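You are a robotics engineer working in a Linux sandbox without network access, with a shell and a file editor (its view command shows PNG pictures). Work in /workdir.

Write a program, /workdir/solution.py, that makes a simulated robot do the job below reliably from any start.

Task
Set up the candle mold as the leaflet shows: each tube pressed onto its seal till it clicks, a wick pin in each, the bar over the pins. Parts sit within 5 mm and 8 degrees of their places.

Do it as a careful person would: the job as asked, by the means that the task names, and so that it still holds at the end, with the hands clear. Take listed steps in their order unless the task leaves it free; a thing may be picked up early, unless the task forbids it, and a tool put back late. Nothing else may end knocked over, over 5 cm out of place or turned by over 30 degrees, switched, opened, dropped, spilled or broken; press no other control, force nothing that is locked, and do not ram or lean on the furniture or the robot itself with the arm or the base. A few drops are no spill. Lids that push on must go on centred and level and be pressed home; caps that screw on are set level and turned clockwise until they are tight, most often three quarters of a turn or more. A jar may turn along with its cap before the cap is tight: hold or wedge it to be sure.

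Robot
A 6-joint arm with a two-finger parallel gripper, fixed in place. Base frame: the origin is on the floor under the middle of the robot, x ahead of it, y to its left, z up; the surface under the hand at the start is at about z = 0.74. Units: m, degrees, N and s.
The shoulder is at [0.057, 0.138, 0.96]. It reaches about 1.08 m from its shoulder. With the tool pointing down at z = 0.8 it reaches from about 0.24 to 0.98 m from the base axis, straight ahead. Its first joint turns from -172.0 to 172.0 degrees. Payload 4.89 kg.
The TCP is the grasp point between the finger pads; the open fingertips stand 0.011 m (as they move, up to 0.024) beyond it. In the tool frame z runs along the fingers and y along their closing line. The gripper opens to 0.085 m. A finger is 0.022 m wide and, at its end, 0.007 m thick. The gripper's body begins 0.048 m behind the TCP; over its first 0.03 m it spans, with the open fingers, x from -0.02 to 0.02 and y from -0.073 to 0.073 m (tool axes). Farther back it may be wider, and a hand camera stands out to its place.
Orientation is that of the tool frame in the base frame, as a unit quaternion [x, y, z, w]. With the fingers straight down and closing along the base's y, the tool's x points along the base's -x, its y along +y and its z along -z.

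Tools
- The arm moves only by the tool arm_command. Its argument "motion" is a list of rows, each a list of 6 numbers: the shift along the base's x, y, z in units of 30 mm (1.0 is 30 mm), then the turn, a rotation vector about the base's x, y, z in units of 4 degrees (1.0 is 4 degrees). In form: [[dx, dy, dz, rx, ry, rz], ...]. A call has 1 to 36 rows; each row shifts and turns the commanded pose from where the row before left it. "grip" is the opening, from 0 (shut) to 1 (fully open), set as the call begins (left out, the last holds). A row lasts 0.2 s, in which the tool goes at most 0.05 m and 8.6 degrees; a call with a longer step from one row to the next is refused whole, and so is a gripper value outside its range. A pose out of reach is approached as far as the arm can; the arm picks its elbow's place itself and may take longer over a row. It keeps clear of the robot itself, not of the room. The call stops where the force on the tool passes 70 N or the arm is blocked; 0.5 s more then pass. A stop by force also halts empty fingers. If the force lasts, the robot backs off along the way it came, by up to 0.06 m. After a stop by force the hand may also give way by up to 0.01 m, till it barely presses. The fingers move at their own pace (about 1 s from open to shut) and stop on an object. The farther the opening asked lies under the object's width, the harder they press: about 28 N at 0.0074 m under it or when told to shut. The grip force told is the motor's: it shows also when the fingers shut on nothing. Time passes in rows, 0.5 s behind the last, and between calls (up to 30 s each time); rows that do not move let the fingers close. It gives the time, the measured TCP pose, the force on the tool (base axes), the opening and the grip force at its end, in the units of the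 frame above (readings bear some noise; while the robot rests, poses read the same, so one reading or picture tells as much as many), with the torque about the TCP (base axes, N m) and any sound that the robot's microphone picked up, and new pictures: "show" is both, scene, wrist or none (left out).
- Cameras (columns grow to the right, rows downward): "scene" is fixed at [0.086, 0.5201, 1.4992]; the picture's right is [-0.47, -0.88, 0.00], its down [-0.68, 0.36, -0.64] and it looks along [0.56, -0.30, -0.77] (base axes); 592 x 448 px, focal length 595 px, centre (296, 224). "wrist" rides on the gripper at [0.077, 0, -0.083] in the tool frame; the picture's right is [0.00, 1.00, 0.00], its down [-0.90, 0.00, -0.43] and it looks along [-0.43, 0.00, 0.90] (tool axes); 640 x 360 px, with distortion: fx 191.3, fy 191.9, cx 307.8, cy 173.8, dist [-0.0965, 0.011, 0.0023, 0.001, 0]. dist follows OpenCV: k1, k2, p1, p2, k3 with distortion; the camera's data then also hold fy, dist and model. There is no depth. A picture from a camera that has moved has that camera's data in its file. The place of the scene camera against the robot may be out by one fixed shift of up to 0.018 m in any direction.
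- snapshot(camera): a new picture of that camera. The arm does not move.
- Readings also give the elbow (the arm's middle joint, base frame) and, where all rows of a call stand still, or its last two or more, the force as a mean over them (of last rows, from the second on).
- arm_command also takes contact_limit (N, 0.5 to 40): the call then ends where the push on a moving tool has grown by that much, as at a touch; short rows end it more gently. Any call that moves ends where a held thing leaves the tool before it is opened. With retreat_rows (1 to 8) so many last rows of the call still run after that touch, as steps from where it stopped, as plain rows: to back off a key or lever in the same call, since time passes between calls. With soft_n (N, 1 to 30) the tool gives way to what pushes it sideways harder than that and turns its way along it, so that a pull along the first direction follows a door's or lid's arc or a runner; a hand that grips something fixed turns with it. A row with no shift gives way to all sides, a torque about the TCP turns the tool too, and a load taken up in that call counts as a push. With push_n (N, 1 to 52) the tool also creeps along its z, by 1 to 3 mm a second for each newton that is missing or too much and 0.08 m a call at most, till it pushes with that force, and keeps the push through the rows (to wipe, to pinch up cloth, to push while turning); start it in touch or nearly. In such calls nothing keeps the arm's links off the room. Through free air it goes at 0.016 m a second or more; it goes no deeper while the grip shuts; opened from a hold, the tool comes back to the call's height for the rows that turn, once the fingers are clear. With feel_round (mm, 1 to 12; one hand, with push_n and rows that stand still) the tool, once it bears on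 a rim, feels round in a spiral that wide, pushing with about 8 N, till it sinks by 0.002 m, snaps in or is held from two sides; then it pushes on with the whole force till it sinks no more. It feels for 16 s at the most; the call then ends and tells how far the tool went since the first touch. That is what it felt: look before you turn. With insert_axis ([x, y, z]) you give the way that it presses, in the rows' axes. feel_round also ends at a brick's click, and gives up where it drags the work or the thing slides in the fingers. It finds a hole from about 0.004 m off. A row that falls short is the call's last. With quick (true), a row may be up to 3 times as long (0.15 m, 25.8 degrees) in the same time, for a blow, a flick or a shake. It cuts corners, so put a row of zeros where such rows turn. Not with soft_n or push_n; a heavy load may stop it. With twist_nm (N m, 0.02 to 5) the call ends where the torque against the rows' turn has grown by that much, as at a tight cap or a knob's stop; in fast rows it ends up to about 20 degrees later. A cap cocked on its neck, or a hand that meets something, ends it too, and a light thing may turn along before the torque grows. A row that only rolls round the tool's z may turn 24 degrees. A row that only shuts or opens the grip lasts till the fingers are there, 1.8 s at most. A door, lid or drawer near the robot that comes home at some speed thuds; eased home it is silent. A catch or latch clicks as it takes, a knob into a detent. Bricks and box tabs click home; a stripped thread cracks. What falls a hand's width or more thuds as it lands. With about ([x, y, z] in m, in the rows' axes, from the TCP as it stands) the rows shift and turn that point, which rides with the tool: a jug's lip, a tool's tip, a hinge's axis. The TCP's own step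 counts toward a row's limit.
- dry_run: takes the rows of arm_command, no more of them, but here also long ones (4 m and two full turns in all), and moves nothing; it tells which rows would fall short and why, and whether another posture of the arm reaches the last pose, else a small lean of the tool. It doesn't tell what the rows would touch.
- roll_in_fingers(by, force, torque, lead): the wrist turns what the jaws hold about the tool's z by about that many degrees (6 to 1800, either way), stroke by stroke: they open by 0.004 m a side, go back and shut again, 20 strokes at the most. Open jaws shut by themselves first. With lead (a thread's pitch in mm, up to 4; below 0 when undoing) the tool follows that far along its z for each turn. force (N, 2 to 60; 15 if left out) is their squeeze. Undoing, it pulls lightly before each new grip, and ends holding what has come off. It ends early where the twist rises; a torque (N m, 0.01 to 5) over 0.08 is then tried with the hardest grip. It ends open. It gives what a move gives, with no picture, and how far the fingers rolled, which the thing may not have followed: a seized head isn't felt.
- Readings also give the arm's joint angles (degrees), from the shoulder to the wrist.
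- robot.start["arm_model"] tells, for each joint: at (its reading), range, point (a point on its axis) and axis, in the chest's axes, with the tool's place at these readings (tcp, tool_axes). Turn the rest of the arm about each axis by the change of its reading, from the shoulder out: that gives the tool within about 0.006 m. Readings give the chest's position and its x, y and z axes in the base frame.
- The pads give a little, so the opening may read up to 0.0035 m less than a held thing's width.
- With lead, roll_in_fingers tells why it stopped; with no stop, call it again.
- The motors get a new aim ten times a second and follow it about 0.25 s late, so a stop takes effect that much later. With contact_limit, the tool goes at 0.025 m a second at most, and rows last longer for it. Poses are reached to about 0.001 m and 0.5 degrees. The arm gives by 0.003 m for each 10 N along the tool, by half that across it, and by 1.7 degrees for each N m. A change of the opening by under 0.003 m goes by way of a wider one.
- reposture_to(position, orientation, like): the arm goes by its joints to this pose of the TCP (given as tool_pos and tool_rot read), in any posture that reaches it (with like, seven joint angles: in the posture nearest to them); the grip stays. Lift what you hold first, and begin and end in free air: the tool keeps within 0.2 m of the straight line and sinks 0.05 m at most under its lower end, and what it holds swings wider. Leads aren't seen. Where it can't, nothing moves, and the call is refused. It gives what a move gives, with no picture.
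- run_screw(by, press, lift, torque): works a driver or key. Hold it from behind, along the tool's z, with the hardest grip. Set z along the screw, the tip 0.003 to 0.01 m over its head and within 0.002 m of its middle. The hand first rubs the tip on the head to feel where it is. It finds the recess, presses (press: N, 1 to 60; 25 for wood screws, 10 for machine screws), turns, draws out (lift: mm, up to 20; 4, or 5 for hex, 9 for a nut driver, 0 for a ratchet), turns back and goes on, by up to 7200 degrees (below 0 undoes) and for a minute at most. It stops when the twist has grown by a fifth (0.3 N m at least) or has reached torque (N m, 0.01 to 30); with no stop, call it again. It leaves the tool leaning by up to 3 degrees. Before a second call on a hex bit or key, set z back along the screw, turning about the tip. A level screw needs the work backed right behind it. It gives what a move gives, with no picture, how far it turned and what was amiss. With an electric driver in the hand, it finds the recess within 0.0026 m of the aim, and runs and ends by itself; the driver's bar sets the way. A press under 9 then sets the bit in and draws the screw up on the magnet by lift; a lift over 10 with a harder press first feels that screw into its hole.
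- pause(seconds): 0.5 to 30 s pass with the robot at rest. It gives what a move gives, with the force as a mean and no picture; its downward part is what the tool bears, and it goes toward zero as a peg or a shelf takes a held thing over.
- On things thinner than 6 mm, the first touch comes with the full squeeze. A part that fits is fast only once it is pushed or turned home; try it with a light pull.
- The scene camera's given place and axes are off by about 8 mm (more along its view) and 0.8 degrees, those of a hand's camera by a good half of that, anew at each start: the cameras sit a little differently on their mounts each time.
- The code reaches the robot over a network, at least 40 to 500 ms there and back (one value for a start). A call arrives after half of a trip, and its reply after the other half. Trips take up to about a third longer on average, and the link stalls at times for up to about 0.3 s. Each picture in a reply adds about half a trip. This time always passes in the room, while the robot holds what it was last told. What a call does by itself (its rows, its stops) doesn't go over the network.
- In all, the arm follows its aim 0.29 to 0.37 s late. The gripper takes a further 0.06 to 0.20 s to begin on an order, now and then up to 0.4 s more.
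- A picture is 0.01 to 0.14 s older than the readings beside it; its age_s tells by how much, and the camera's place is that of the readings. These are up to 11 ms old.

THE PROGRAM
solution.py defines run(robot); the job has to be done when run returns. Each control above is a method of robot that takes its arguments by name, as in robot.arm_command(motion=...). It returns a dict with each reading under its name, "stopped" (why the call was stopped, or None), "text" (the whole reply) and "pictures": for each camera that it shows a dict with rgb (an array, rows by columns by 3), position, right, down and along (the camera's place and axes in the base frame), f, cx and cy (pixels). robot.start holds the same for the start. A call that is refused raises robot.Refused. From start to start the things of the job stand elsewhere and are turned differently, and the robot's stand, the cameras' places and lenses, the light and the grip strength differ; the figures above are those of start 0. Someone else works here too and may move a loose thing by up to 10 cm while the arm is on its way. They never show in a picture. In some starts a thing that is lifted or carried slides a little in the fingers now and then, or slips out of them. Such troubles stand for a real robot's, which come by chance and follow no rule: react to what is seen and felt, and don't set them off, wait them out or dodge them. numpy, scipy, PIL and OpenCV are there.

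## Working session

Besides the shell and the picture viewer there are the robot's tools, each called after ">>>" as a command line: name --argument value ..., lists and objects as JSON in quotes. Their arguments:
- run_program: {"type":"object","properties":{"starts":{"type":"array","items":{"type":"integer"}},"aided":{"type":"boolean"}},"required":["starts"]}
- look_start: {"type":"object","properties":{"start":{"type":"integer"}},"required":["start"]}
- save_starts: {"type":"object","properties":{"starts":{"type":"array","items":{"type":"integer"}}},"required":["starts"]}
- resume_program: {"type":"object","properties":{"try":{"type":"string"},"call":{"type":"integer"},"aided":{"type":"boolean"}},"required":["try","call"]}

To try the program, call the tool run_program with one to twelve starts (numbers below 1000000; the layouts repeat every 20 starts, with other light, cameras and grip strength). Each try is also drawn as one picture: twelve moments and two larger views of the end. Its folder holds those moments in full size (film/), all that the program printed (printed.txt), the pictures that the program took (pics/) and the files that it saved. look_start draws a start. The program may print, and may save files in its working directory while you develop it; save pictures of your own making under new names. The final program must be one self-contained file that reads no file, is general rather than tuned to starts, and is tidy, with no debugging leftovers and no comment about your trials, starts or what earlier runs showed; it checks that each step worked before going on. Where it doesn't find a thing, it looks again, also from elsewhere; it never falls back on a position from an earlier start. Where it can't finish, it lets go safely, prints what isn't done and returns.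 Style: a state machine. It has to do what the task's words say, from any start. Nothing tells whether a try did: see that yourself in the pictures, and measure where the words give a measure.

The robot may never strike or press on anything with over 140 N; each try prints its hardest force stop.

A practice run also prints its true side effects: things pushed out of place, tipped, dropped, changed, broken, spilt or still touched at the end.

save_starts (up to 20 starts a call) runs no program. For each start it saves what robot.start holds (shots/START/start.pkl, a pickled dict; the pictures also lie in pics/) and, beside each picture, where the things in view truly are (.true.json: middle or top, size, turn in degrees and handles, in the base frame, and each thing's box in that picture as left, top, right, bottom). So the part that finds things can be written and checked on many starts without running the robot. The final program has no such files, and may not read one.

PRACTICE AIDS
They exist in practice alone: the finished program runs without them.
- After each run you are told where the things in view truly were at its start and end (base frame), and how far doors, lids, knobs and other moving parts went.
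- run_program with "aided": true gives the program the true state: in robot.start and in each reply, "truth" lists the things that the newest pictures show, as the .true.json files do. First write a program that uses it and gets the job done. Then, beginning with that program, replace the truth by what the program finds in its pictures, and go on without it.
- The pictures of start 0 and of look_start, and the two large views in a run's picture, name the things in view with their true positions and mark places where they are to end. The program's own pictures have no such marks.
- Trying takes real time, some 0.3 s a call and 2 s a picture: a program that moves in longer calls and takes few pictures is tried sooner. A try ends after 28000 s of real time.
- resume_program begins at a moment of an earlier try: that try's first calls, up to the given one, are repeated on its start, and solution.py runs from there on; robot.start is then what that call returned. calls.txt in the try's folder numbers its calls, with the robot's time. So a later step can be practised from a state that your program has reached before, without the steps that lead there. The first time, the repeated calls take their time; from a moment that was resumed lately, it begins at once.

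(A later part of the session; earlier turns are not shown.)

View /workdir/v/a.png

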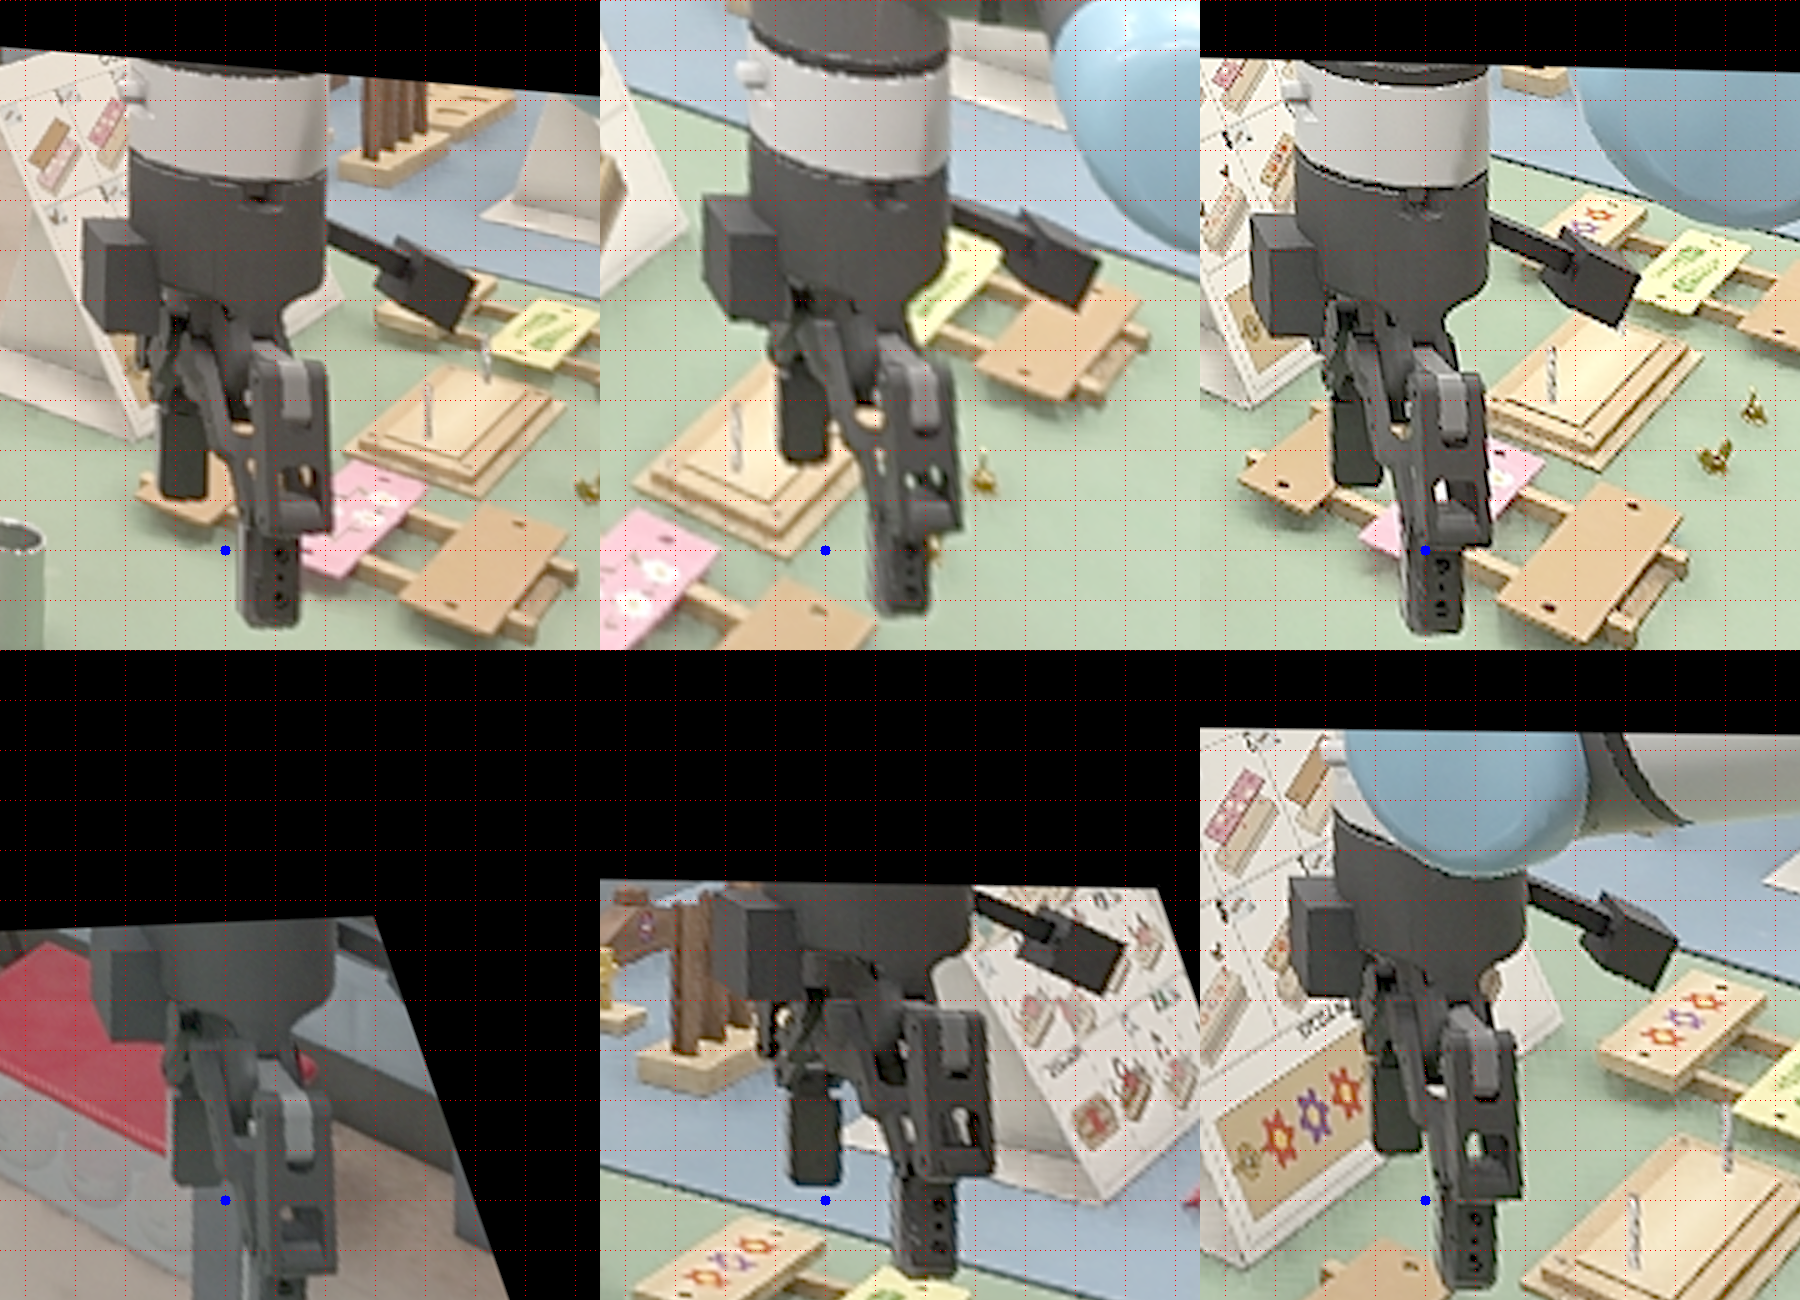

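```bash
cd /workdir; ls; ls runs; wc src/*; cat src/a_core.py
```

```text
dev
pics
runs
shots
solution.py
src
start0
v
002_start0
003_start0
004_start0
  270  1667 12658 src/a_core.py
  186  1173  9431 src/b_fit.py
  456  2840 22089 total
"""Sets up the candle mold: a tube on each seal, a wick pin in each tube, the bar over the pins.

The hand camera is first calibrated on the mold's base. Each part is then found by fitting its
outline to the pictures, gripped where a model of the hand has room, measured again in the
fingers, set in its place by touch, and checked in a new picture.
Units are metres, degrees and newtons; poses are 4 x 4 matrices in the robot's base frame.
"""
import itertools
from dataclasses import dataclass

import cv2
import numpy as np
from scipy.ndimage import gaussian_filter1d, map_coordinates, maximum_filter
from scipy.spatial.transform import Rotation

# The kit. A part's frame lies in the middle of its underside, with z up.
TABLE_Z = 0.74
PLATE = (0.234, 0.079, 0.012)
LABEL = (0.071, 0.010, -0.033)
SEAL_PITCH, SEAL_WIDTH, SEAL_HEIGHT = 0.075, 0.035, 0.008
SHAPES = ("round", "square", "six-sided")
SIDES = {"round": 32, "square": 4, "six-sided": 6}
TUBE_WIDTH, TUBE_HEIGHT, RIM_WIDTH, FLANGE_WIDTH = 0.040, 0.075, 0.0385, 0.042
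PIN_HEIGHT, FOOT_WIDTH, FOOT_HEIGHT, ROD_WIDTH = 0.104, 0.033, 0.002, 0.004
BAR = (0.210, 0.024, 0.014)
HOLE_WIDTH = 0.007
LEAFLET = (0.420, 0.193, 0.265)
LEAFLET_LEAN = 0.134

UP = np.array([0.0, 0.0, 1.0])
TOOL_DOWN = np.diag([-1.0, 1.0, -1.0])


# ---------------------------------------------------------------- poses

def turn(vector):
    """The rotation matrix of a rotation vector in degrees."""
    return Rotation.from_rotvec(vector, degrees=True).as_matrix()


def turn_between(start, end):
    return Rotation.from_matrix(end[:3, :3] @ start[:3, :3].T).as_rotvec(degrees=True)


def make_pose(position, rotation=np.eye(3)):
    pose = np.eye(4)
    pose[:3, :3], pose[:3, 3] = rotation, position
    return pose


def upright(position, yaw=0.0):
    return make_pose(position, turn(UP * yaw))


def tool_pose(position, yaw, pitch=0.0):
    """Fingers down; a positive pitch swings the camera's side of the hand up."""
    return make_pose(position, turn(UP * yaw) @ TOOL_DOWN @ turn([0, pitch, 0]))


def shifted(pose, shift):
    return make_pose(pose[:3, 3] + shift, pose[:3, :3])


def at_height(pose, z):
    return shifted(pose, UP * (z - pose[2, 3]))


def apply(pose, points):
    return np.asarray(points) @ pose[:3, :3].T + pose[:3, 3]


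def inverse(pose):
    return make_pose(-pose[:3, :3].T @ pose[:3, 3], pose[:3, :3].T)


def yaw_of(pose):
    return np.degrees(np.arctan2(pose[1, 0], pose[0, 0]))


def tilt_of(pose):
    return np.degrees(np.arccos(np.clip(pose[2, 2], -1, 1)))


def wrap(angle, period=360.0):
    return (angle + period / 2) % period - period / 2


def apart(a, b):
    """The level distance between two poses."""
    return np.linalg.norm(a[:2, 3] - b[:2, 3])


def unit(vectors):
    return vectors / np.maximum(np.linalg.norm(vectors, axis=-1, keepdims=True), 1e-12)


def polygon(sides, width, z):
    """The corners of a regular polygon with flats facing along y, this wide across them."""
    angles = np.pi / 2 + (np.arange(sides) + 0.5) * 2 * np.pi / sides
    radius = width / 2 / np.cos(np.pi / sides)
    return np.c_[radius * np.cos(angles), radius * np.sin(angles), np.full(sides, z)]


def rectangle(length, width, z):
    return np.array([[1, 1, 0], [-1, 1, 0], [-1, -1, 0], [1, -1, 0]]) * [length / 2, width / 2, 0] + UP * z


# ---------------------------------------------------------------- the hand and the arm

def finger_reach(opening):
    """How far the fingertips stand beyond the TCP."""
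    return np.sqrt(0.0575 ** 2 - (opening / 2 - 0.0057) ** 2) - 0.033


def hand_spheres(opening, with_body=True):
    """Spheres (x, y, z, radius) in the tool frame that fill the gripper at this opening."""
    half, tip = opening / 2, finger_reach(opening)
    knuckle = 0.8 * (1 - opening / 0.085) - 0.13
    inner, outer = (half + 0.0075, tip - 0.0445), (half + 0.0255, tip - 0.051)
    crank = (0.0306 + 0.0318 * np.cos(knuckle), -0.0835 + 0.0318 * np.sin(knuckle))
    links = [((half + 0.0037, tip - 0.0037), (half + 0.0037, tip - 0.036), 0.0037, 0.011),
             ((half + 0.0090, tip - 0.0220), inner, 0.005, 0.011),
             ((half + 0.0090, tip - 0.0360), outer, 0.006, 0.0135),
             (outer, crank, 0.007, 0.0135),
             (crank, (0.0306, -0.0835), 0.008, 0.0135),
             (inner, (0.0132, -0.0775), 0.006, 0.0195)]
    spheres = []
    for start, end, radius, width in links:
        count = int(np.linalg.norm(np.subtract(end, start)) / (1.2 * radius)) + 2
        for (y, z), x, side in itertools.product(np.linspace(start, end, count), (-1, 0, 1), (-1, 1)):
            spheres.append((x * (width - radius), side * y, z, radius))
    spheres += [(x, y, -0.078, 0.014) for x in (-0.014, 0, 0.014) for y in (-0.024, -0.008, 0.008, 0.024)]
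    if with_body:
        spheres += [(0, 0, z, 0.042) for z in np.arange(-0.105, -0.29, -0.025)]
        spheres += [(x, y, z, 0.017) for x, z in ((0.050, -0.115), (0.070, -0.100), (0.092, -0.092))
                    for y in (-0.012, 0.012)]
    return np.array(spheres)


class Kinematics:
    """The arm's elbow-up posture for tool poses: whether it exists, and where the links lie."""
    UPPER_ARM, FOREARM, SIDE, WRIST, HAND = 0.425, 0.392, 0.134, 0.100, 0.242

    def __init__(self, start):
        self.shoulder = np.add(start["chest position"], start["arm_model"]["point"][0])

    def solve(self, poses):
        """For each pose: whether it is reached, the first and last joint's angle, the links' spheres."""
        poses = np.asarray(poses).reshape(-1, 4, 4)
        tool_x, tool_z = poses[:, :3, 0], poses[:, :3, 2]
        centre = poses[:, :3, 3] - self.HAND * tool_z
        offset = centre - self.shoulder
        radius = np.hypot(offset[:, 0], offset[:, 1])
        swing = np.arctan2(offset[:, 1], offset[:, 0]) - np.arcsin(np.minimum(self.SIDE / radius, 1))
        side = np.c_[-np.sin(swing), np.cos(swing), 0 * swing]
        forward = unit(np.cross(tool_z, side))
        wrist = centre - self.WRIST * forward - self.SIDE * side
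        span = np.linalg.norm(wrist - self.shoulder, axis=1, keepdims=True)
        along = unit(wrist - self.shoulder)
        foot = (span ** 2 + self.UPPER_ARM ** 2 - self.FOREARM ** 2) / (2 * span)
        rise = np.sqrt(np.maximum(self.UPPER_ARM ** 2 - foot ** 2, 0))
        elbow = self.shoulder + foot * along + rise * np.cross(along, side)
        roll = np.degrees(np.arctan2((np.cross(-forward, tool_x) * tool_z).sum(1), -(forward * tool_x).sum(1)))
        reached = ((span[:, 0] < self.UPPER_ARM + self.FOREARM - 0.012) & (span[:, 0] > 0.2) & (radius > 0.27)
                   & (np.abs(roll) < 165) & (np.abs((tool_z * side).sum(1)) < 0.85))
        links = [(centre, centre - (self.WRIST + 0.02) * forward, 0.043, 4),
                 (wrist + self.SIDE * side, wrist - 0.015 * side, 0.043, 5),
                 (wrist, elbow, 0.047, 10),
                 (elbow + 0.138 * side, self.shoulder + 0.138 * side, 0.062, 8)]
        spheres = [np.c_[a + t * (b - a), np.full(len(a), r)] for a, b, r, n in links for t in np.linspace(0, 1, n)]
        return reached, np.degrees(swing), roll, np.stack(spheres, 1)


# ---------------------------------------------------------------- pictures

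class View:
    """One picture with its camera, colour-balanced on the table."""
    TABLE_COLOUR = np.array([160.0, 190.0, 150.0], np.float32)

    def __init__(self, picture, correction=np.zeros(6), tool=None, opening=0.085):
        axes = np.array([picture["right"], picture["down"], picture["along"]]).T
        self.given = make_pose(picture["position"], Rotation.from_matrix(axes).as_matrix())
        self.focal = np.array([picture["f"], picture.get("fy", picture["f"])])
        self.centre = np.array([picture["cx"], picture["cy"]]) - 0.5
        self.distortion = np.array(picture.get("dist", np.zeros(5)), float)
        self.tool, self.opening = tool, opening
        rgb = picture["rgb"].astype(np.float32)
        green = rgb[..., 1] > 1.05 * np.maximum(rgb[..., 0], rgb[..., 2]) + 3
        if green.mean() > 0.03:
            rgb *= self.TABLE_COLOUR / np.percentile(rgb[green], 60, axis=0).astype(np.float32)
        self.rgb = rgb
        self.correct(correction)

    def correct(self, correction):
        """Applies a correction of the camera's place: a shift and a turn in its own axes."""
        self.pose = self.given @ make_pose(correction[:3], turn(correction[3:]))
        self.eye = self.pose[:3, 3]
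        self.clear = np.zeros(self.rgb.shape[:2], np.uint8)
        self.clear[3:-3, 3:-3] = 1
        if self.tool is not None:
            spheres = hand_spheres(self.opening, with_body=False)
            centres = apply(self.tool, spheres[:, :3])
            for pixel, radius in zip(self.project(centres), spheres[:, 3] * self.scale(centres)):
                cv2.circle(self.clear, np.round(pixel).astype(int), int(radius + 2), 0, -1)

    def project(self, points):
        local = (np.asarray(points) - self.eye) @ self.pose[:3, :3]
        depth = np.maximum(local[..., 2], 1e-3)
        x, y = local[..., 0] / depth, local[..., 1] / depth
        k1, k2, p1, p2, k3 = self.distortion
        r2 = np.minimum(x * x + y * y, 9.0)
        gain = 1 + r2 * (k1 + r2 * (k2 + r2 * k3))
        pixels = np.stack([x * gain + 2 * p1 * x * y + p2 * (r2 + 2 * x * x),
                           y * gain + p1 * (r2 + 2 * y * y) + 2 * p2 * x * y], -1)
        return np.where((r2 < 9.0)[..., None], pixels * self.focal + self.centre, -1e3)

    def scale(self, points):
        """Pixels a metre at these points."""
        return self.focal[0] / np.maximum((np.asarray(points) - self.eye) @ self.pose[:3, 2], 0.02)

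    def on_plane(self, pixels, z):
        """Where the pixels' rays meet a level plane; not a number where they miss it."""
        matrix = np.array([[self.focal[0], 0, self.centre[0]], [0, self.focal[1], self.centre[1]], [0, 0, 1]])
        flat = cv2.undistortPointsIter(np.array(pixels, float).reshape(-1, 1, 2), matrix, self.distortion,
                                       None, None, (cv2.TERM_CRITERIA_COUNT, 30, 0)).reshape(-1, 2)
        rays = np.c_[flat, np.ones(len(flat))] @ self.pose[:3, :3].T
        return self.eye + rays * ((z - self.eye[2]) / np.where(rays[:, 2] < -0.05, rays[:, 2], np.nan))[:, None]

    def shows(self, pixels):
        """Which pixels lie in the picture and are not hidden by the fingers."""
        height, width = self.clear.shape
        index = np.round(pixels).astype(int)
        return self.clear[np.clip(index[..., 1], 0, height - 1), np.clip(index[..., 0], 0, width - 1)] > 0

    def colours(self, pixels):
        return np.stack([map_coordinates(self.rgb[..., c], [pixels[..., 1], pixels[..., 0]], order=1, mode="nearest")
                         for c in range(3)], -1)


def is_red(rgb):
    return (rgb[..., 0] > 1.55 * rgb[..., 1]) & (rgb[..., 0] > 1.6 * rgb[..., 2]) & (rgb[..., 0] > 70)


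def is_blue(rgb):
    return (rgb[..., 2] > 1.08 * rgb[..., 0]) & (rgb[..., 2] > 0.92 * rgb[..., 1])


def is_table(rgb):
    return (rgb[..., 1] > 1.08 * rgb[..., 0]) & (rgb[..., 1] > 1.13 * rgb[..., 2]) & (rgb[..., 1] > 70)


def find_base(view):
    """The base's rough pose, from three red seals in a row on a blue plate on the table, or None."""
    top = TABLE_Z + PLATE[2] + SEAL_HEIGHT / 2
    count, _, stats, pixels = cv2.connectedComponentsWithStats(is_red(view.rgb).astype(np.uint8))
    spots = [(point, area) for point, area in zip(view.on_plane(pixels, top), stats[:, cv2.CC_STAT_AREA])
             if area > 25 and 0.25 < area / (SEAL_WIDTH * view.scale(point)) ** 2 < 1.8]
    plate = np.array([[x, y, PLATE[2]] for x in (-0.105, -0.0375, 0.0375, 0.105) for y in (-0.02, 0, 0.02)])
    around = np.array([[x, y, 0] for x in np.linspace(-0.12, 0.12, 9) for y in (-0.065, 0.06)])
    label = np.array([[x, LABEL[2] + y, PLATE[2]] for x in np.linspace(-0.03, 0.03, 9) for y in (-0.003, 0, 0.003)])
    best, best_score = None, 1.0
    for (a, _), (b, _), (c, _) in itertools.permutations(spots, 3):
        if abs(np.linalg.norm(c - a) / (2 * SEAL_PITCH) - 1) > 0.12 or np.linalg.norm((a + c) / 2 - b) > 0.007:
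            continue
        pose = at_height(upright((a + b + c) / 3, np.degrees(np.arctan2(c[1] - a[1], c[0] - a[0]))), TABLE_Z)
        on_plate, on_table, on_label = (view.colours(view.project(apply(pose, p))) for p in (plate, around, label))
        score = is_blue(on_plate).mean() + is_table(on_table).mean() + on_label[:, 0].mean() / 500
        if is_blue(on_plate).mean() > 0.5 and is_table(on_table).mean() > 0.4 and score > best_score:
            best, best_score = pose, score
    return best
```

```bash
cd /workdir; cat src/b_fit.py; cat dev/draw.py; cat dev/lib0.py; cat dev/sheet.py
```

```text
# ---------------------------------------------------------------- outlines and their fit

@dataclass
class Edge:
    """Points of a part's outline. The colour mix drops outward there, or peaks in a line of this width."""
    points: np.ndarray
    tangents: np.ndarray
    mix: tuple
    contrast: float
    width: float = 0.0
    inside: np.ndarray = None


@dataclass
class Match:
    """A fitted pose. For each edge of the outline: the share that was in sight, and of that the share found."""
    pose: np.ndarray
    seen: np.ndarray
    found: np.ndarray
    correction: np.ndarray


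def trace(corners, spacing, mix, contrast, width=0.0, keep=None):
    """The edge along a closed convex loop of corners, or along those of its sides that are kept."""
    sides = np.roll(corners, -1, 0) - corners
    counts = np.maximum(np.round(np.linalg.norm(sides, axis=1) / spacing), 1).astype(int)
    if keep is not None:
        counts = counts * keep
    index = np.repeat(np.arange(len(corners)), counts)
    share = (np.arange(len(index)) - (np.cumsum(counts) - counts)[index] + 0.5) / counts[index]
    return Edge(corners[index] + sides[index] * share[:, None], unit(sides[index]), mix, contrast, width,
                corners.mean(0))


def silhouette(corners, eye):
    """The loop of a convex body's corners that bounds it as seen from the eye."""
    rays = corners - eye
    along = unit(rays.mean(0))
    right = unit(np.cross(along, [0.61, 0.79, 0.03]))
    flat = np.c_[rays @ right, rays @ np.cross(along, right)] / np.maximum(rays @ along, 1e-3)[:, None]
    return corners[cv2.convexHull((1000 * flat).astype(np.float32), returnPoints=False).ravel()]


def seal_offset(shape):
    return np.array([(SHAPES.index(shape) - 1) * SEAL_PITCH, 0, 0])


def base_outline(eye):
    edges = []
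    for shape in SHAPES:
        rings = ((SEAL_WIDTH, 0), (SEAL_WIDTH, SEAL_HEIGHT - 0.003), (SEAL_WIDTH - 0.005, SEAL_HEIGHT))
        seal = np.vstack([polygon(SIDES[shape], width, PLATE[2] + z) for width, z in rings]) + seal_offset(shape)
        edges.append(trace(silhouette(seal, eye), 0.003, (0.35, 0, -1), 5))
    edges.append(trace(rectangle(LABEL[0], LABEL[1], PLATE[2]) + [0, LABEL[2], 0], 0.004, (0, 1, 0), 10))
    plate = np.vstack([rectangle(*PLATE[:2], z) for z in (0, PLATE[2] - 0.001)])
    return edges + [trace(silhouette(plate, eye), 0.008, (0, -1, 0.95), 3)]


def tube_outline(shape):
    """The bright rim, the step from the dark inside to it, and the near side of the foot's flange."""
    rim, flange = polygon(SIDES[shape], RIM_WIDTH, TUBE_HEIGHT), polygon(SIDES[shape], FLANGE_WIDTH, 0.002)
    mouth = polygon(SIDES[shape], RIM_WIDTH - 0.002, TUBE_HEIGHT)
    middles = (flange + np.roll(flange, -1, 0)) / 2

    def outline(eye):
        facing = (unit(middles * [1, 1, 0]) * unit(eye - middles)).sum(1) > 0.05
        return [trace(rim, 0.004, (0.4, 0, 0.6), 5, 0.0015),
                trace(mouth, 0.004, (-0.3, -0.4, -0.3), 10),
                trace(flange, 0.004, (0.4, 0, 0.6), 5, 0.002, facing)]
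    return outline


def pin_outline(eye):
    """The brass foot and the rod."""
    rod = np.outer(np.linspace(0.025, PIN_HEIGHT - 0.008, 16), UP)
    return [trace(polygon(32, FOOT_WIDTH, FOOT_HEIGHT), 0.004, (0.8, 0.2, -1), 9),
            Edge(rod, np.tile(UP, (len(rod), 1)), (0.3, 0.2, -1), 5, ROD_WIDTH)]


def bar_outline(eye):
    """The top face and its three holes."""
    holes = [trace(polygon(12, HOLE_WIDTH, BAR[2]) + seal_offset(shape), 0.004, (-1, 0, 0.4), 7) for shape in SHAPES]
    return [trace(rectangle(*BAR), 0.005, (1, -0.2, -0.6), 7)] + holes


def leaflet_face():
    half, _, height = LEAFLET[0] / 2, *LEAFLET[1:]
    return np.array([[-half, 0, 0], [half, 0, 0], [half, LEAFLET_LEAN, height], [-half, LEAFLET_LEAN, height]])


def leaflet_outline(eye):
    return [trace(leaflet_face(), 0.01, (1, 0, 0), 8)]


def search_edge(view, edge, pose, reach):
    """Looks across an edge, up to reach pixels: its points in sight, how far off it lies, and if it shows."""
    points = apply(pose, edge.points)
    pixels = view.project(points)
    in_sight = view.shows(pixels)
    points, pixels = points[in_sight], pixels[in_sight]
    if not len(points):
        return points, np.zeros((0, 3)), np.zeros(0), np.zeros(0, bool)
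    moves = (view.project(points[:, None] + 1e-4 * np.eye(3)) - pixels[:, None]) / 1e-4
    tangents = unit(np.einsum("ni,nij->nj", edge.tangents[in_sight] @ pose[:3, :3].T, moves))
    normals = tangents[:, ::-1] * [1, -1]
    if not edge.width:
        normals *= np.sign(((pixels - view.project(apply(pose, edge.inside))) * normals).sum(1))[:, None]
    blur = max(0.7, 0.42 * edge.width * np.median(view.scale(points)))
    steps = np.arange(-np.ceil(reach + 3 * blur), np.ceil(reach + 3 * blur) + 0.1, 0.5)
    profiles = view.colours(pixels[:, None] + normals[:, None] * steps[:, None]) @ edge.mix
    profiles -= profiles.mean(1, keepdims=True)
    order = 2 if edge.width else 1
    response = -gaussian_filter1d(profiles, 2 * blur, axis=1, order=order, mode="nearest") * (2 * blur) ** order
    peaks = np.zeros_like(response)
    peaks[:, 1:-1] = (response[:, 1:-1] >= response[:, :-2]) & (response[:, 1:-1] > response[:, 2:])
    ranked = peaks * response * (np.abs(steps) <= reach) * np.exp(-0.5 * (steps / reach) ** 2)
    rows, best = np.arange(len(points)), np.clip(ranked.argmax(1), 1, len(steps) - 2)
    before, top, after = (response[rows, best + k] for k in (-1, 0, 1))
    offsets = steps[best] + 0.25 * np.clip((before - after) / np.minimum(before - 2 * top + after, -1e-6), -1, 1)
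    shown = (ranked[rows, best] > 0) & (top > 0.7 * edge.contrast)
    return points, np.einsum("nij,nj->ni", moves, normals), offsets, shown


def fit(outline, pose, views, freedom, reaches=(5, 3, 2, 1.5), axes=np.eye(3), pivot=None, camera_freedom=None):
    """Moves a pose till its outline lies on the pictures' edges.

    freedom: how far it may be off, as three shifts along the axes and three turns about the pivot.
    With camera_freedom, a correction of the camera's place that all views share is fitted too.
    """
    pivot = pose[:3, 3] if pivot is None else pivot
    freedom = np.r_[freedom, np.zeros(6) if camera_freedom is None else camera_freedom]
    start, total = pose, np.zeros(12)
    for reach in reaches:
        slopes, offsets, tally = [], [], []
        for view in views:
            edges = outline(apply(inverse(pose), view.eye))
            for edge in edges:
                points, normals, offset, shown = search_edge(view, edge, pose, reach)
                camera = view.given[:3, :3]
                slope = np.c_[normals @ axes, np.radians(np.cross(points - pivot - axes @ total[:3], normals)) @ axes,
                              -normals @ camera, -np.radians(np.cross(points - view.eye, normals)) @ camera]
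                slopes.append(slope[shown] * freedom)
                offsets.append(offset[shown])
                tally.append((len(edge.points), len(points), shown.sum()))
        slopes, offsets, step = np.vstack(slopes), np.concatenate(offsets), np.zeros(12)
        for spread in (reach, reach / 2, reach / 3, reach / 4):
            weights = 3 / (1 + ((offsets - slopes @ step) / spread) ** 2) ** 2
            step = np.linalg.solve((slopes.T * weights) @ slopes + np.eye(12),
                                   (slopes.T * weights) @ offsets - total / np.maximum(freedom, 1e-12))
        total += step * freedom
        rotation = turn(axes @ total[3:6])
        pose = make_pose(pivot + axes @ total[:3] + rotation @ (start[:3, 3] - pivot), rotation @ start[:3, :3])
        if camera_freedom is not None:
            for view in views:
                view.correct(total[6:])
    tally = np.array(tally)
    close = np.split(np.abs(offsets - slopes @ step) < 0.8, np.cumsum(tally[:-1, 2]))
    count, seen, found = (np.reshape(column, (len(views), -1)).sum(0)
                          for column in (tally[:, 0], tally[:, 1], [c.sum() for c in close]))
    return Match(pose, seen / np.maximum(count, 1), found / np.maximum(seen, 1), total[6:])


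ON_TABLE = (0.01, 0.01, 0, 0, 0, 15)


def find_leaflet(views, base):
    """The pose of the leaflet's lower edge, looked for behind the base, or None."""
    face = leaflet_face()
    border = trace(face, 0.025, None, 0)
    outward = np.cross(border.tangents, unit(np.cross(face[1] - face[0], face[3] - face[0])))
    places = list(itertools.product(np.arange(-0.2, 0.21, 0.015), np.arange(0.07, 0.30, 0.01), range(-16, 17, 4)))
    poses = base @ np.array([upright([x, y, 0], yaw) for x, y, yaw in places])
    score = np.zeros(len(poses))
    for view in views:
        paper = (view.rgb.min(2) > 0.75 * view.rgb.max(2)) & (view.rgb[..., 0] > 0.98 * view.rgb[..., 1])
        paper &= view.rgb[..., 1] > 175
        sides = []
        for points in (border.points - 0.01 * outward, border.points + 0.012 * outward):
            pixels = view.project(np.einsum("pij,nj->pni", poses[:, :3, :3], points) + poses[:, None, :3, 3])
            on_paper = map_coordinates(paper.astype(float), [pixels[..., 1], pixels[..., 0]], order=0)
            sides.append((on_paper, view.shows(pixels)))
        score += ((sides[0][0] - sides[1][0]) * (sides[0][1] & sides[1][1])).mean(1)
    match = fit(leaflet_outline, poses[score.argmax()], views, ON_TABLE, (8, 5, 3, 3))
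    return match.pose if score.max() > 0.12 * len(views) else None
import numpy as np, cv2
def load_src(*names):
    g={}
    exec(''.join(open(f'/workdir/src/{n}.py').read() for n in names),g)
    return g
def overlay(g,view,items,k=3,box=None,mask=True):
    im=np.clip(view.rgb[...,::-1],0,255).astype(np.uint8).copy()
    im=cv2.resize(im,None,fx=k,fy=k,interpolation=cv2.INTER_CUBIC)
    if mask:
        cs,_=cv2.findContours(cv2.resize(view.clear,None,fx=k,fy=k,interpolation=cv2.INTER_NEAREST),cv2.RETR_LIST,cv2.CHAIN_APPROX_NONE)
        cv2.drawContours(im,cs,-1,(255,255,0),1)
    for outline,pose in items:
        for j,e in enumerate(outline(g['apply'](g['inverse'](pose),view.eye))):
            for p in view.project(g['apply'](pose,e.points)):
                cv2.circle(im,tuple(np.round((p+.5)*k-.5).astype(int)),1,[(255,0,255),(255,0,0),(0,0,255),(0,0,255),(0,255,255)][j%5],-1)
    if box is not None:
        x,y,w,h=box; im=im[y*k:(y+h)*k,x*k:(x+w)*k]
    return im
def grid(ims,n):
    ims=list(ims)
    while len(ims)%n: ims.append(ims[0]*0)
    return np.vstack([np.hstack(ims[k:k+n]) for k in range(0,len(ims),n)])
import numpy as np, pickle, os, time
from scipy.spatial.transform import Rotation as Rot
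np.set_printoptions(suppress=True,linewidth=200)
DOWN = np.array([[-1.,0,0],[0,1,0],[0,0,-1]])
Z = np.array([0,0,1.])
def down(yaw, pitch=0, roll=0):
    return Rot.from_euler('z', yaw, degrees=True).as_matrix() @ DOWN @ Rot.from_euler('yx', [pitch,roll], degrees=True).as_matrix()
class Arm:
    def __init__(s, robot):
        s.r = robot; s.last = robot.start; s.log = []; s.sync(); s.n=0
    def sync(s): s.cp=s.p; s.cR=s.R
    @property
    def p(s): return np.array(s.last['tool_pos'])
    @property
    def R(s): return Rot.from_quat(s.last['tool_rot']).as_matrix()
    def cmd(s, tag='', **k):
        l = s.last = s.r.arm_command(**k); s.n+=1
        for row in k['motion']:
            s.cp=s.cp+np.array(row[:3])*.03; s.cR=Rot.from_rotvec(np.array(row[3:])*4,degrees=True).as_matrix()@s.cR
        extra={a:b for a,b in l.items() if a not in ('text','clock','tool_pos','tool_rot','ft_force','torque','grip_width','finger_force','joint angles','elbow',"joints allow a turn about the tool's z of",'chest position','chest axes','truth','pictures') and b is not None}
        print(s.n,tag, {a:b for a,b in k.items() if a!='motion'}, len(k['motion']), '| t',l['clock'],l['tool_pos'],'err',np.round((s.p-s.cp)*1000,1), np.round(Rot.from_matrix(s.R@s.cR.T).as_rotvec(degrees=True),1),'F',l['ft_force'],l['torque'],'g',l['grip_width'],l['finger_force'],extra)
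        if l['stopped'] or 'push_n' in k: print('   TEXT',l['text'].replace('\n','; ')); s.sync()
        if l.get('pictures'):
            s.log.append((tag, {a:b for a,b in l.items() if a not in ('scene','wrist')}))
        return l
    def go(s, p, R=None, step=0.035, turn=7, tail=1, tag='', **k):
        R = s.cR if R is None else R
        d = np.array(p) - s.cp
        w = Rot.from_matrix(R @ s.cR.T).as_rotvec(degrees=True)
        n = int(max(1, np.ceil(np.linalg.norm(d)/step), np.ceil(np.linalg.norm(w)/turn)))
        rows = [list(d/n/0.03)+list(w/n/4)]*n + [[0]*6]*tail
        while len(rows) > 36:
            s.cmd(motion=rows[:30]); rows = rows[30:]
        return s.cmd(tag, motion=rows, **k)
    def fine(s,p,R=None,n=3):
        R = s.cR if R is None else R
        for i in range(n):
            if np.linalg.norm(s.p-p)<.0003: break
            s.go(s.cp+p-s.p,R@s.R.T@s.cR,tag='fine')
    def grip(s,w,**k): return s.cmd('grip',motion=[[0]*6],grip=w/.085,**k)
    def save(s, name='log.pkl'):
        pickle.dump(s.log, open(name,'wb'))
import pickle,cv2,numpy as np,sys
L=pickle.load(open(sys.argv[1],'rb'))
ims=[]
for t,l in L:
    for c,p in l['pictures'].items():
        im=p['rgb'][:,:,::-1].copy()
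        if c=='scene': im=cv2.resize(im[60:393],(640,360))
        cv2.putText(im,t,(5,20),0,.7,(0,0,255),2); ims.append(im)
a=int(sys.argv[2]) if len(sys.argv)>2 else 0
ims=ims[a:a+12]
while len(ims)%3: ims.append(ims[0]*0)
cv2.imwrite('v/a.png',np.vstack([np.hstack(ims[k:k+3]) for k in range(0,len(ims),3)]))
```

View /workdir/start0/pics/000_scene.png

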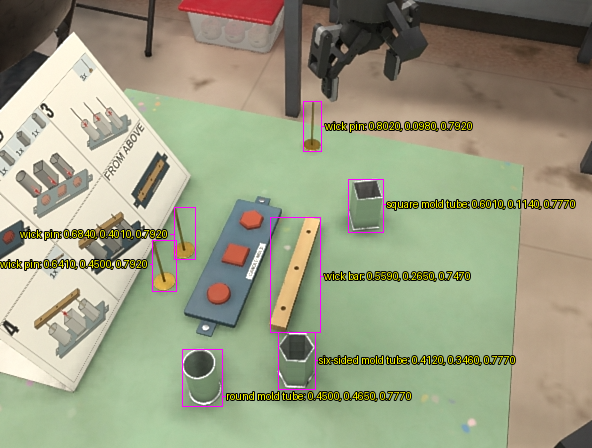

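```bash
cd /workdir; python dev/sheet.py dev/all0.pkl 0; cat shots/0/pics/000_scene.true.json | head -80; cat solution.py | head -70; cat dev/t_fit.py
```

```text
{"time_s": 0.0, "things": [{"name": "wick pin", "centre": [0.684, 0.401, 0.792], "size": [0.033, 0.033, 0.104], "yaw": -78.0, "tilt": 0, "foot_top_z": [0.74, 0.844], "box": [174, 207, 195, 259]}, {"name": "wick pin", "centre": [0.802, 0.098, 0.792], "size": [0.033, 0.033, 0.104], "yaw": 58.0, "tilt": 0, "foot_top_z": [0.74, 0.844], "box": [303, 101, 321, 151]}, {"name": "wick pin", "centre": [0.641, 0.45, 0.792], "size": [0.033, 0.033, 0.104], "yaw": -137.0, "tilt": 0, "foot_top_z": [0.74, 0.844], "box": [152, 240, 176, 291]}, {"name": "wick bar", "centre": [0.559, 0.265, 0.747], "size": [0.21, 0.024, 0.014], "yaw": -44.0, "tilt": 0, "foot_top_z": [0.74, 0.754], "box": [270, 217, 320, 332]}, {"name": "round mold tube", "centre": [0.45, 0.465, 0.777], "size": [0.044, 0.044, 0.075], "yaw": -126.0, "tilt": 0, "foot_top_z": [0.74, 0.815], "box": [182, 349, 222, 406]}, {"name": "square mold tube", "centre": [0.601, 0.114, 0.777], "size": [0.044, 0.044, 0.075], "yaw": 68.0, "tilt": 0, "foot_top_z": [0.74, 0.815], "box": [348, 179, 383, 232]}, {"name": "six-sided mold tube", "centre": [0.412, 0.346, 0.777], "size": [0.051, 0.044, 0.075], "yaw": -121.0, "tilt": 0, "foot_top_z": [0.74, 0.815], "box": [278, 332, 315, 389]}]}import numpy as np, pickle, os, time
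from scipy.spatial.transform import Rotation as Rot
np.set_printoptions(suppress=True,linewidth=200)
DOWN = np.array([[-1.,0,0],[0,1,0],[0,0,-1]])
Z = np.array([0,0,1.])
def down(yaw, pitch=0, roll=0):
    return Rot.from_euler('z', yaw, degrees=True).as_matrix() @ DOWN @ Rot.from_euler('yx', [pitch,roll], degrees=True).as_matrix()
class Arm:
    def __init__(s, robot):
        s.r = robot; s.last = robot.start; s.log = []; s.sync(); s.n=0
    def sync(s): s.cp=s.p; s.cR=s.R
    @property
    def p(s): return np.array(s.last['tool_pos'])
    @property
    def R(s): return Rot.from_quat(s.last['tool_rot']).as_matrix()
    def cmd(s, tag='', **k):
        l = s.last = s.r.arm_command(**k); s.n+=1
        for row in k['motion']:
            s.cp=s.cp+np.array(row[:3])*.03; s.cR=Rot.from_rotvec(np.array(row[3:])*4,degrees=True).as_matrix()@s.cR
        extra={a:b for a,b in l.items() if a not in ('text','clock','tool_pos','tool_rot','ft_force','torque','grip_width','finger_force','joint angles','elbow',"joints allow a turn about the tool's z of",'chest position','chest axes','truth','pictures') and b is not None}
        print(s.n,tag, {a:b for a,b in k.items() if a!='motion'}, len(k['motion']), '| t',l['clock'],l['tool_pos'],'err',np.round((s.p-s.cp)*1000,1), np.round(Rot.from_matrix(s.R@s.cR.T).as_rotvec(degrees=True),1),'F',l['ft_force'],l['torque'],'g',l['grip_width'],l['finger_force'],extra)
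        if l['stopped'] or 'push_n' in k: print('   TEXT',l['text'].replace('\n','; ')); s.sync()
        if l.get('pictures'):
            s.log.append((tag, {a:b for a,b in l.items() if a not in ('scene','wrist')}))
        return l
    def go(s, p, R=None, step=0.035, turn=7, tail=1, tag='', **k):
        R = s.cR if R is None else R
        d = np.array(p) - s.cp
        w = Rot.from_matrix(R @ s.cR.T).as_rotvec(degrees=True)
        n = int(max(1, np.ceil(np.linalg.norm(d)/step), np.ceil(np.linalg.norm(w)/turn)))
        rows = [list(d/n/0.03)+list(w/n/4)]*n + [[0]*6]*tail
        while len(rows) > 36:
            s.cmd(motion=rows[:30]); rows = rows[30:]
        return s.cmd(tag, motion=rows, **k)
    def fine(s,p,R=None,n=3):
        R = s.cR if R is None else R
        for i in range(n):
            if np.linalg.norm(s.p-p)<.0003: break
            s.go(s.cp+p-s.p,R@s.R.T@s.cR,tag='fine')
    def grip(s,w,**k): return s.cmd('grip',motion=[[0]*6],grip=w/.085,**k)
    def save(s, name='log.pkl'):
        pickle.dump(s.log, open(name,'wb'))
def run(robot):
    a = Arm(robot)
    B = np.array([0.625,0.3364,0]); by=-44.8
    T=np.array([0.802,0.098,0])
    a.go(T+Z*0.9,down(90),grip=0.35)
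    a.go(T+Z*0.87); a.fine(T+Z*0.87)
    a.go(T+Z*0.836,step=.01,show='wrist',tag='pre')
    a.grip(0,show='wrist')
    a.go(T+Z*0.95,show='wrist',tag='held')
    a.go(B+Z*0.95,down(by+180))
    a.go(B+Z*0.93,show='both',tag='over')
    a.fine(B+Z*0.93)
    a.go(B+Z*0.90,contact_limit=3,tag='down',show='wrist')
    a.go(B+Z*0.845,contact_limit=3,tag='down',show='wrist')
    a.grip(0.02)
    a.go(B+Z*0.9,show='both',tag='after')
    a.go(B+Z*0.9+[-.03,.03,0],show='wrist',tag='after')
    T=np.array([0.559,0.265,0]); d=np.array([np.cos(np.radians(-44)),np.sin(np.radians(-44)),0])
    a.go(T+Z*0.9,down(136),grip=0.5)
    a.go(T+Z*0.80,show='both',tag='bar')
    a.fine(T+Z*0.80)
    a.go(T+Z*0.74,contact_limit=3,show='both',tag='bar')
    a.go(a.p+Z*.004)
    a.grip(0,show='wrist')
    a.go(T+Z*0.9,show='both',tag='held')
    a.go(B+Z*0.9,down(by+180),show='both',tag='over')
    a.go(B+Z*0.885); a.fine(B+Z*0.885)
    a.go(B+Z*0.865,contact_limit=3,show='both',tag='down')
import sys,pickle,json,time; sys.path.insert(0,'dev')
from draw import *
g=load_src('a_core','b_fit'); globals().update(g)
np.set_printoptions(suppress=True,linewidth=200,precision=4)
L=pickle.load(open('dev/all0.pkl','rb'))
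def tp(l): return make_pose(l['tool_pos'],Rotation.from_quat(l['tool_rot']).as_matrix())
V=[View(l['pictures']['wrist'],tool=tp(l),opening=l['grip_width']) for t,l in L]
B=[v for v,(t,l) in zip(V,L) if t=='base']
t=time.time()
m=fit(base_outline,upright([0.625,0.336,0.74],-45),B,(.02,.02,.01,0,0,5),(14,10,6,4,2,1.5,1.5),camera_freedom=(.006,.006,.006,.5,.5,.5))
print(time.time()-t,m.pose[:3,3],yaw_of(m.pose),m.correction,m.seen,m.found)
for v in V: v.correct(m.correction)
base=m.pose
ims=[overlay(g,V[5],[(base_outline,base)],3,(190,0,200,360))[:600]]
def one(i,o,p,box,fr=(0.01,0.01,0.01,0,0,10),reach=(5,3,2,1.5)):
    m=fit(o,p,[V[j] for j in i],fr,reach); print(i,m.pose[:3,3],round(yaw_of(m.pose),1),round(tilt_of(m.pose),1),m.seen,m.found)
    if box: ims.append(overlay(g,V[i[0]],[(o,m.pose)],3,(*box,200,200)))
one([6,7,3,0],tube_outline('round'),upright([.45,.465,.74]),(200,100))
one([7,6,3,0],tube_outline('six-sided'),upright([.412,.346,.74],-121),(200,100))
one([9,1,16],tube_outline('square'),upright([.601,.114,.74],68),None)
one([16],tube_outline('square'),upright([.601,.114,.74],68),None,(.01,.01,.01,5,5,5))
one([17],tube_outline('square'),upright([.601,.114,.74],68),(200,130),(.01,.01,.01,5,5,5))
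one([20],tube_outline('square'),upright([.625,.336,.752],135),(200,130),(.01,.01,.01,5,5,5))
one([10,22,0],pin_outline,upright([.802,.098,.74]),(200,100))
one([22],pin_outline,upright([.802,.098,.74]),None,(.01,.01,.01,5,5,0))
one([23],pin_outline,upright([.802,.098,.74]),(200,130),(.01,.01,.01,5,5,0))
one([25],pin_outline,upright([.625,.337,.833]),None,(.01,.01,.01,5,5,0))
one([8,30,31,5],bar_outline,upright([.559,.265,.74],-44),None)
one([31],bar_outline,upright([.559,.265,.74],-44),None,(.01,.01,.01,5,5,5))
one([32],bar_outline,upright([.559,.265,.74],-44),(200,60),(.01,.01,.01,5,5,5))
t=time.time(); lf=find_leaflet([V[0]],base); print(time.time()-t,lf[:3,3],yaw_of(lf))
m=fit(leaflet_outline,lf,B,ON_TABLE);print(m.pose[:3,3],yaw_of(m.pose),m.found)
s=View(pickle.load(open('shots/0/start.pkl','rb'))['pictures']['scene'])
ms=fit(base_outline,base,[s],np.zeros(6),(14,10,6,4,2,1.5),camera_freedom=(.012,.012,.012,.8,.8,.8));print(ms.correction,ms.found)
ims.append(cv2.resize(overlay(g,s,[(leaflet_outline,lf)],2),(600,600)))
cv2.imwrite('v/a.png',grid(ims,3))
sc=[]
for i in (19,25,31):
    s=View(L[i][1]['pictures']['scene'],ms.correction); im=overlay(g,s,[],3); T=tp(L[i][1]); S=hand_spheres(L[i][1]['grip_width']);C=apply(T,S[:,:3])
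    A=Kinematics(pickle.load(open('shots/0/start.pkl','rb'))).solve(T)[3][0]
    C=np.vstack([C,A[:,:3]]);R=np.r_[S[:,3],A[:,3]]
    m=np.zeros(im.shape[:2],np.uint8)
    for p,r in zip(s.project(C),R*s.scale(C)): cv2.circle(m,tuple(np.round(p*3).astype(int)),int(r*3),1,-1)
    im=(255*(im/255)**.6).astype(np.uint8)
    cv2.drawContours(im,cv2.findContours(m,cv2.RETR_LIST,cv2.CHAIN_APPROX_NONE)[0],-1,(255,0,255),1)
    sc.append(im[:900,450:1150])
cv2.imwrite('v/b.png',np.hstack(sc))
```

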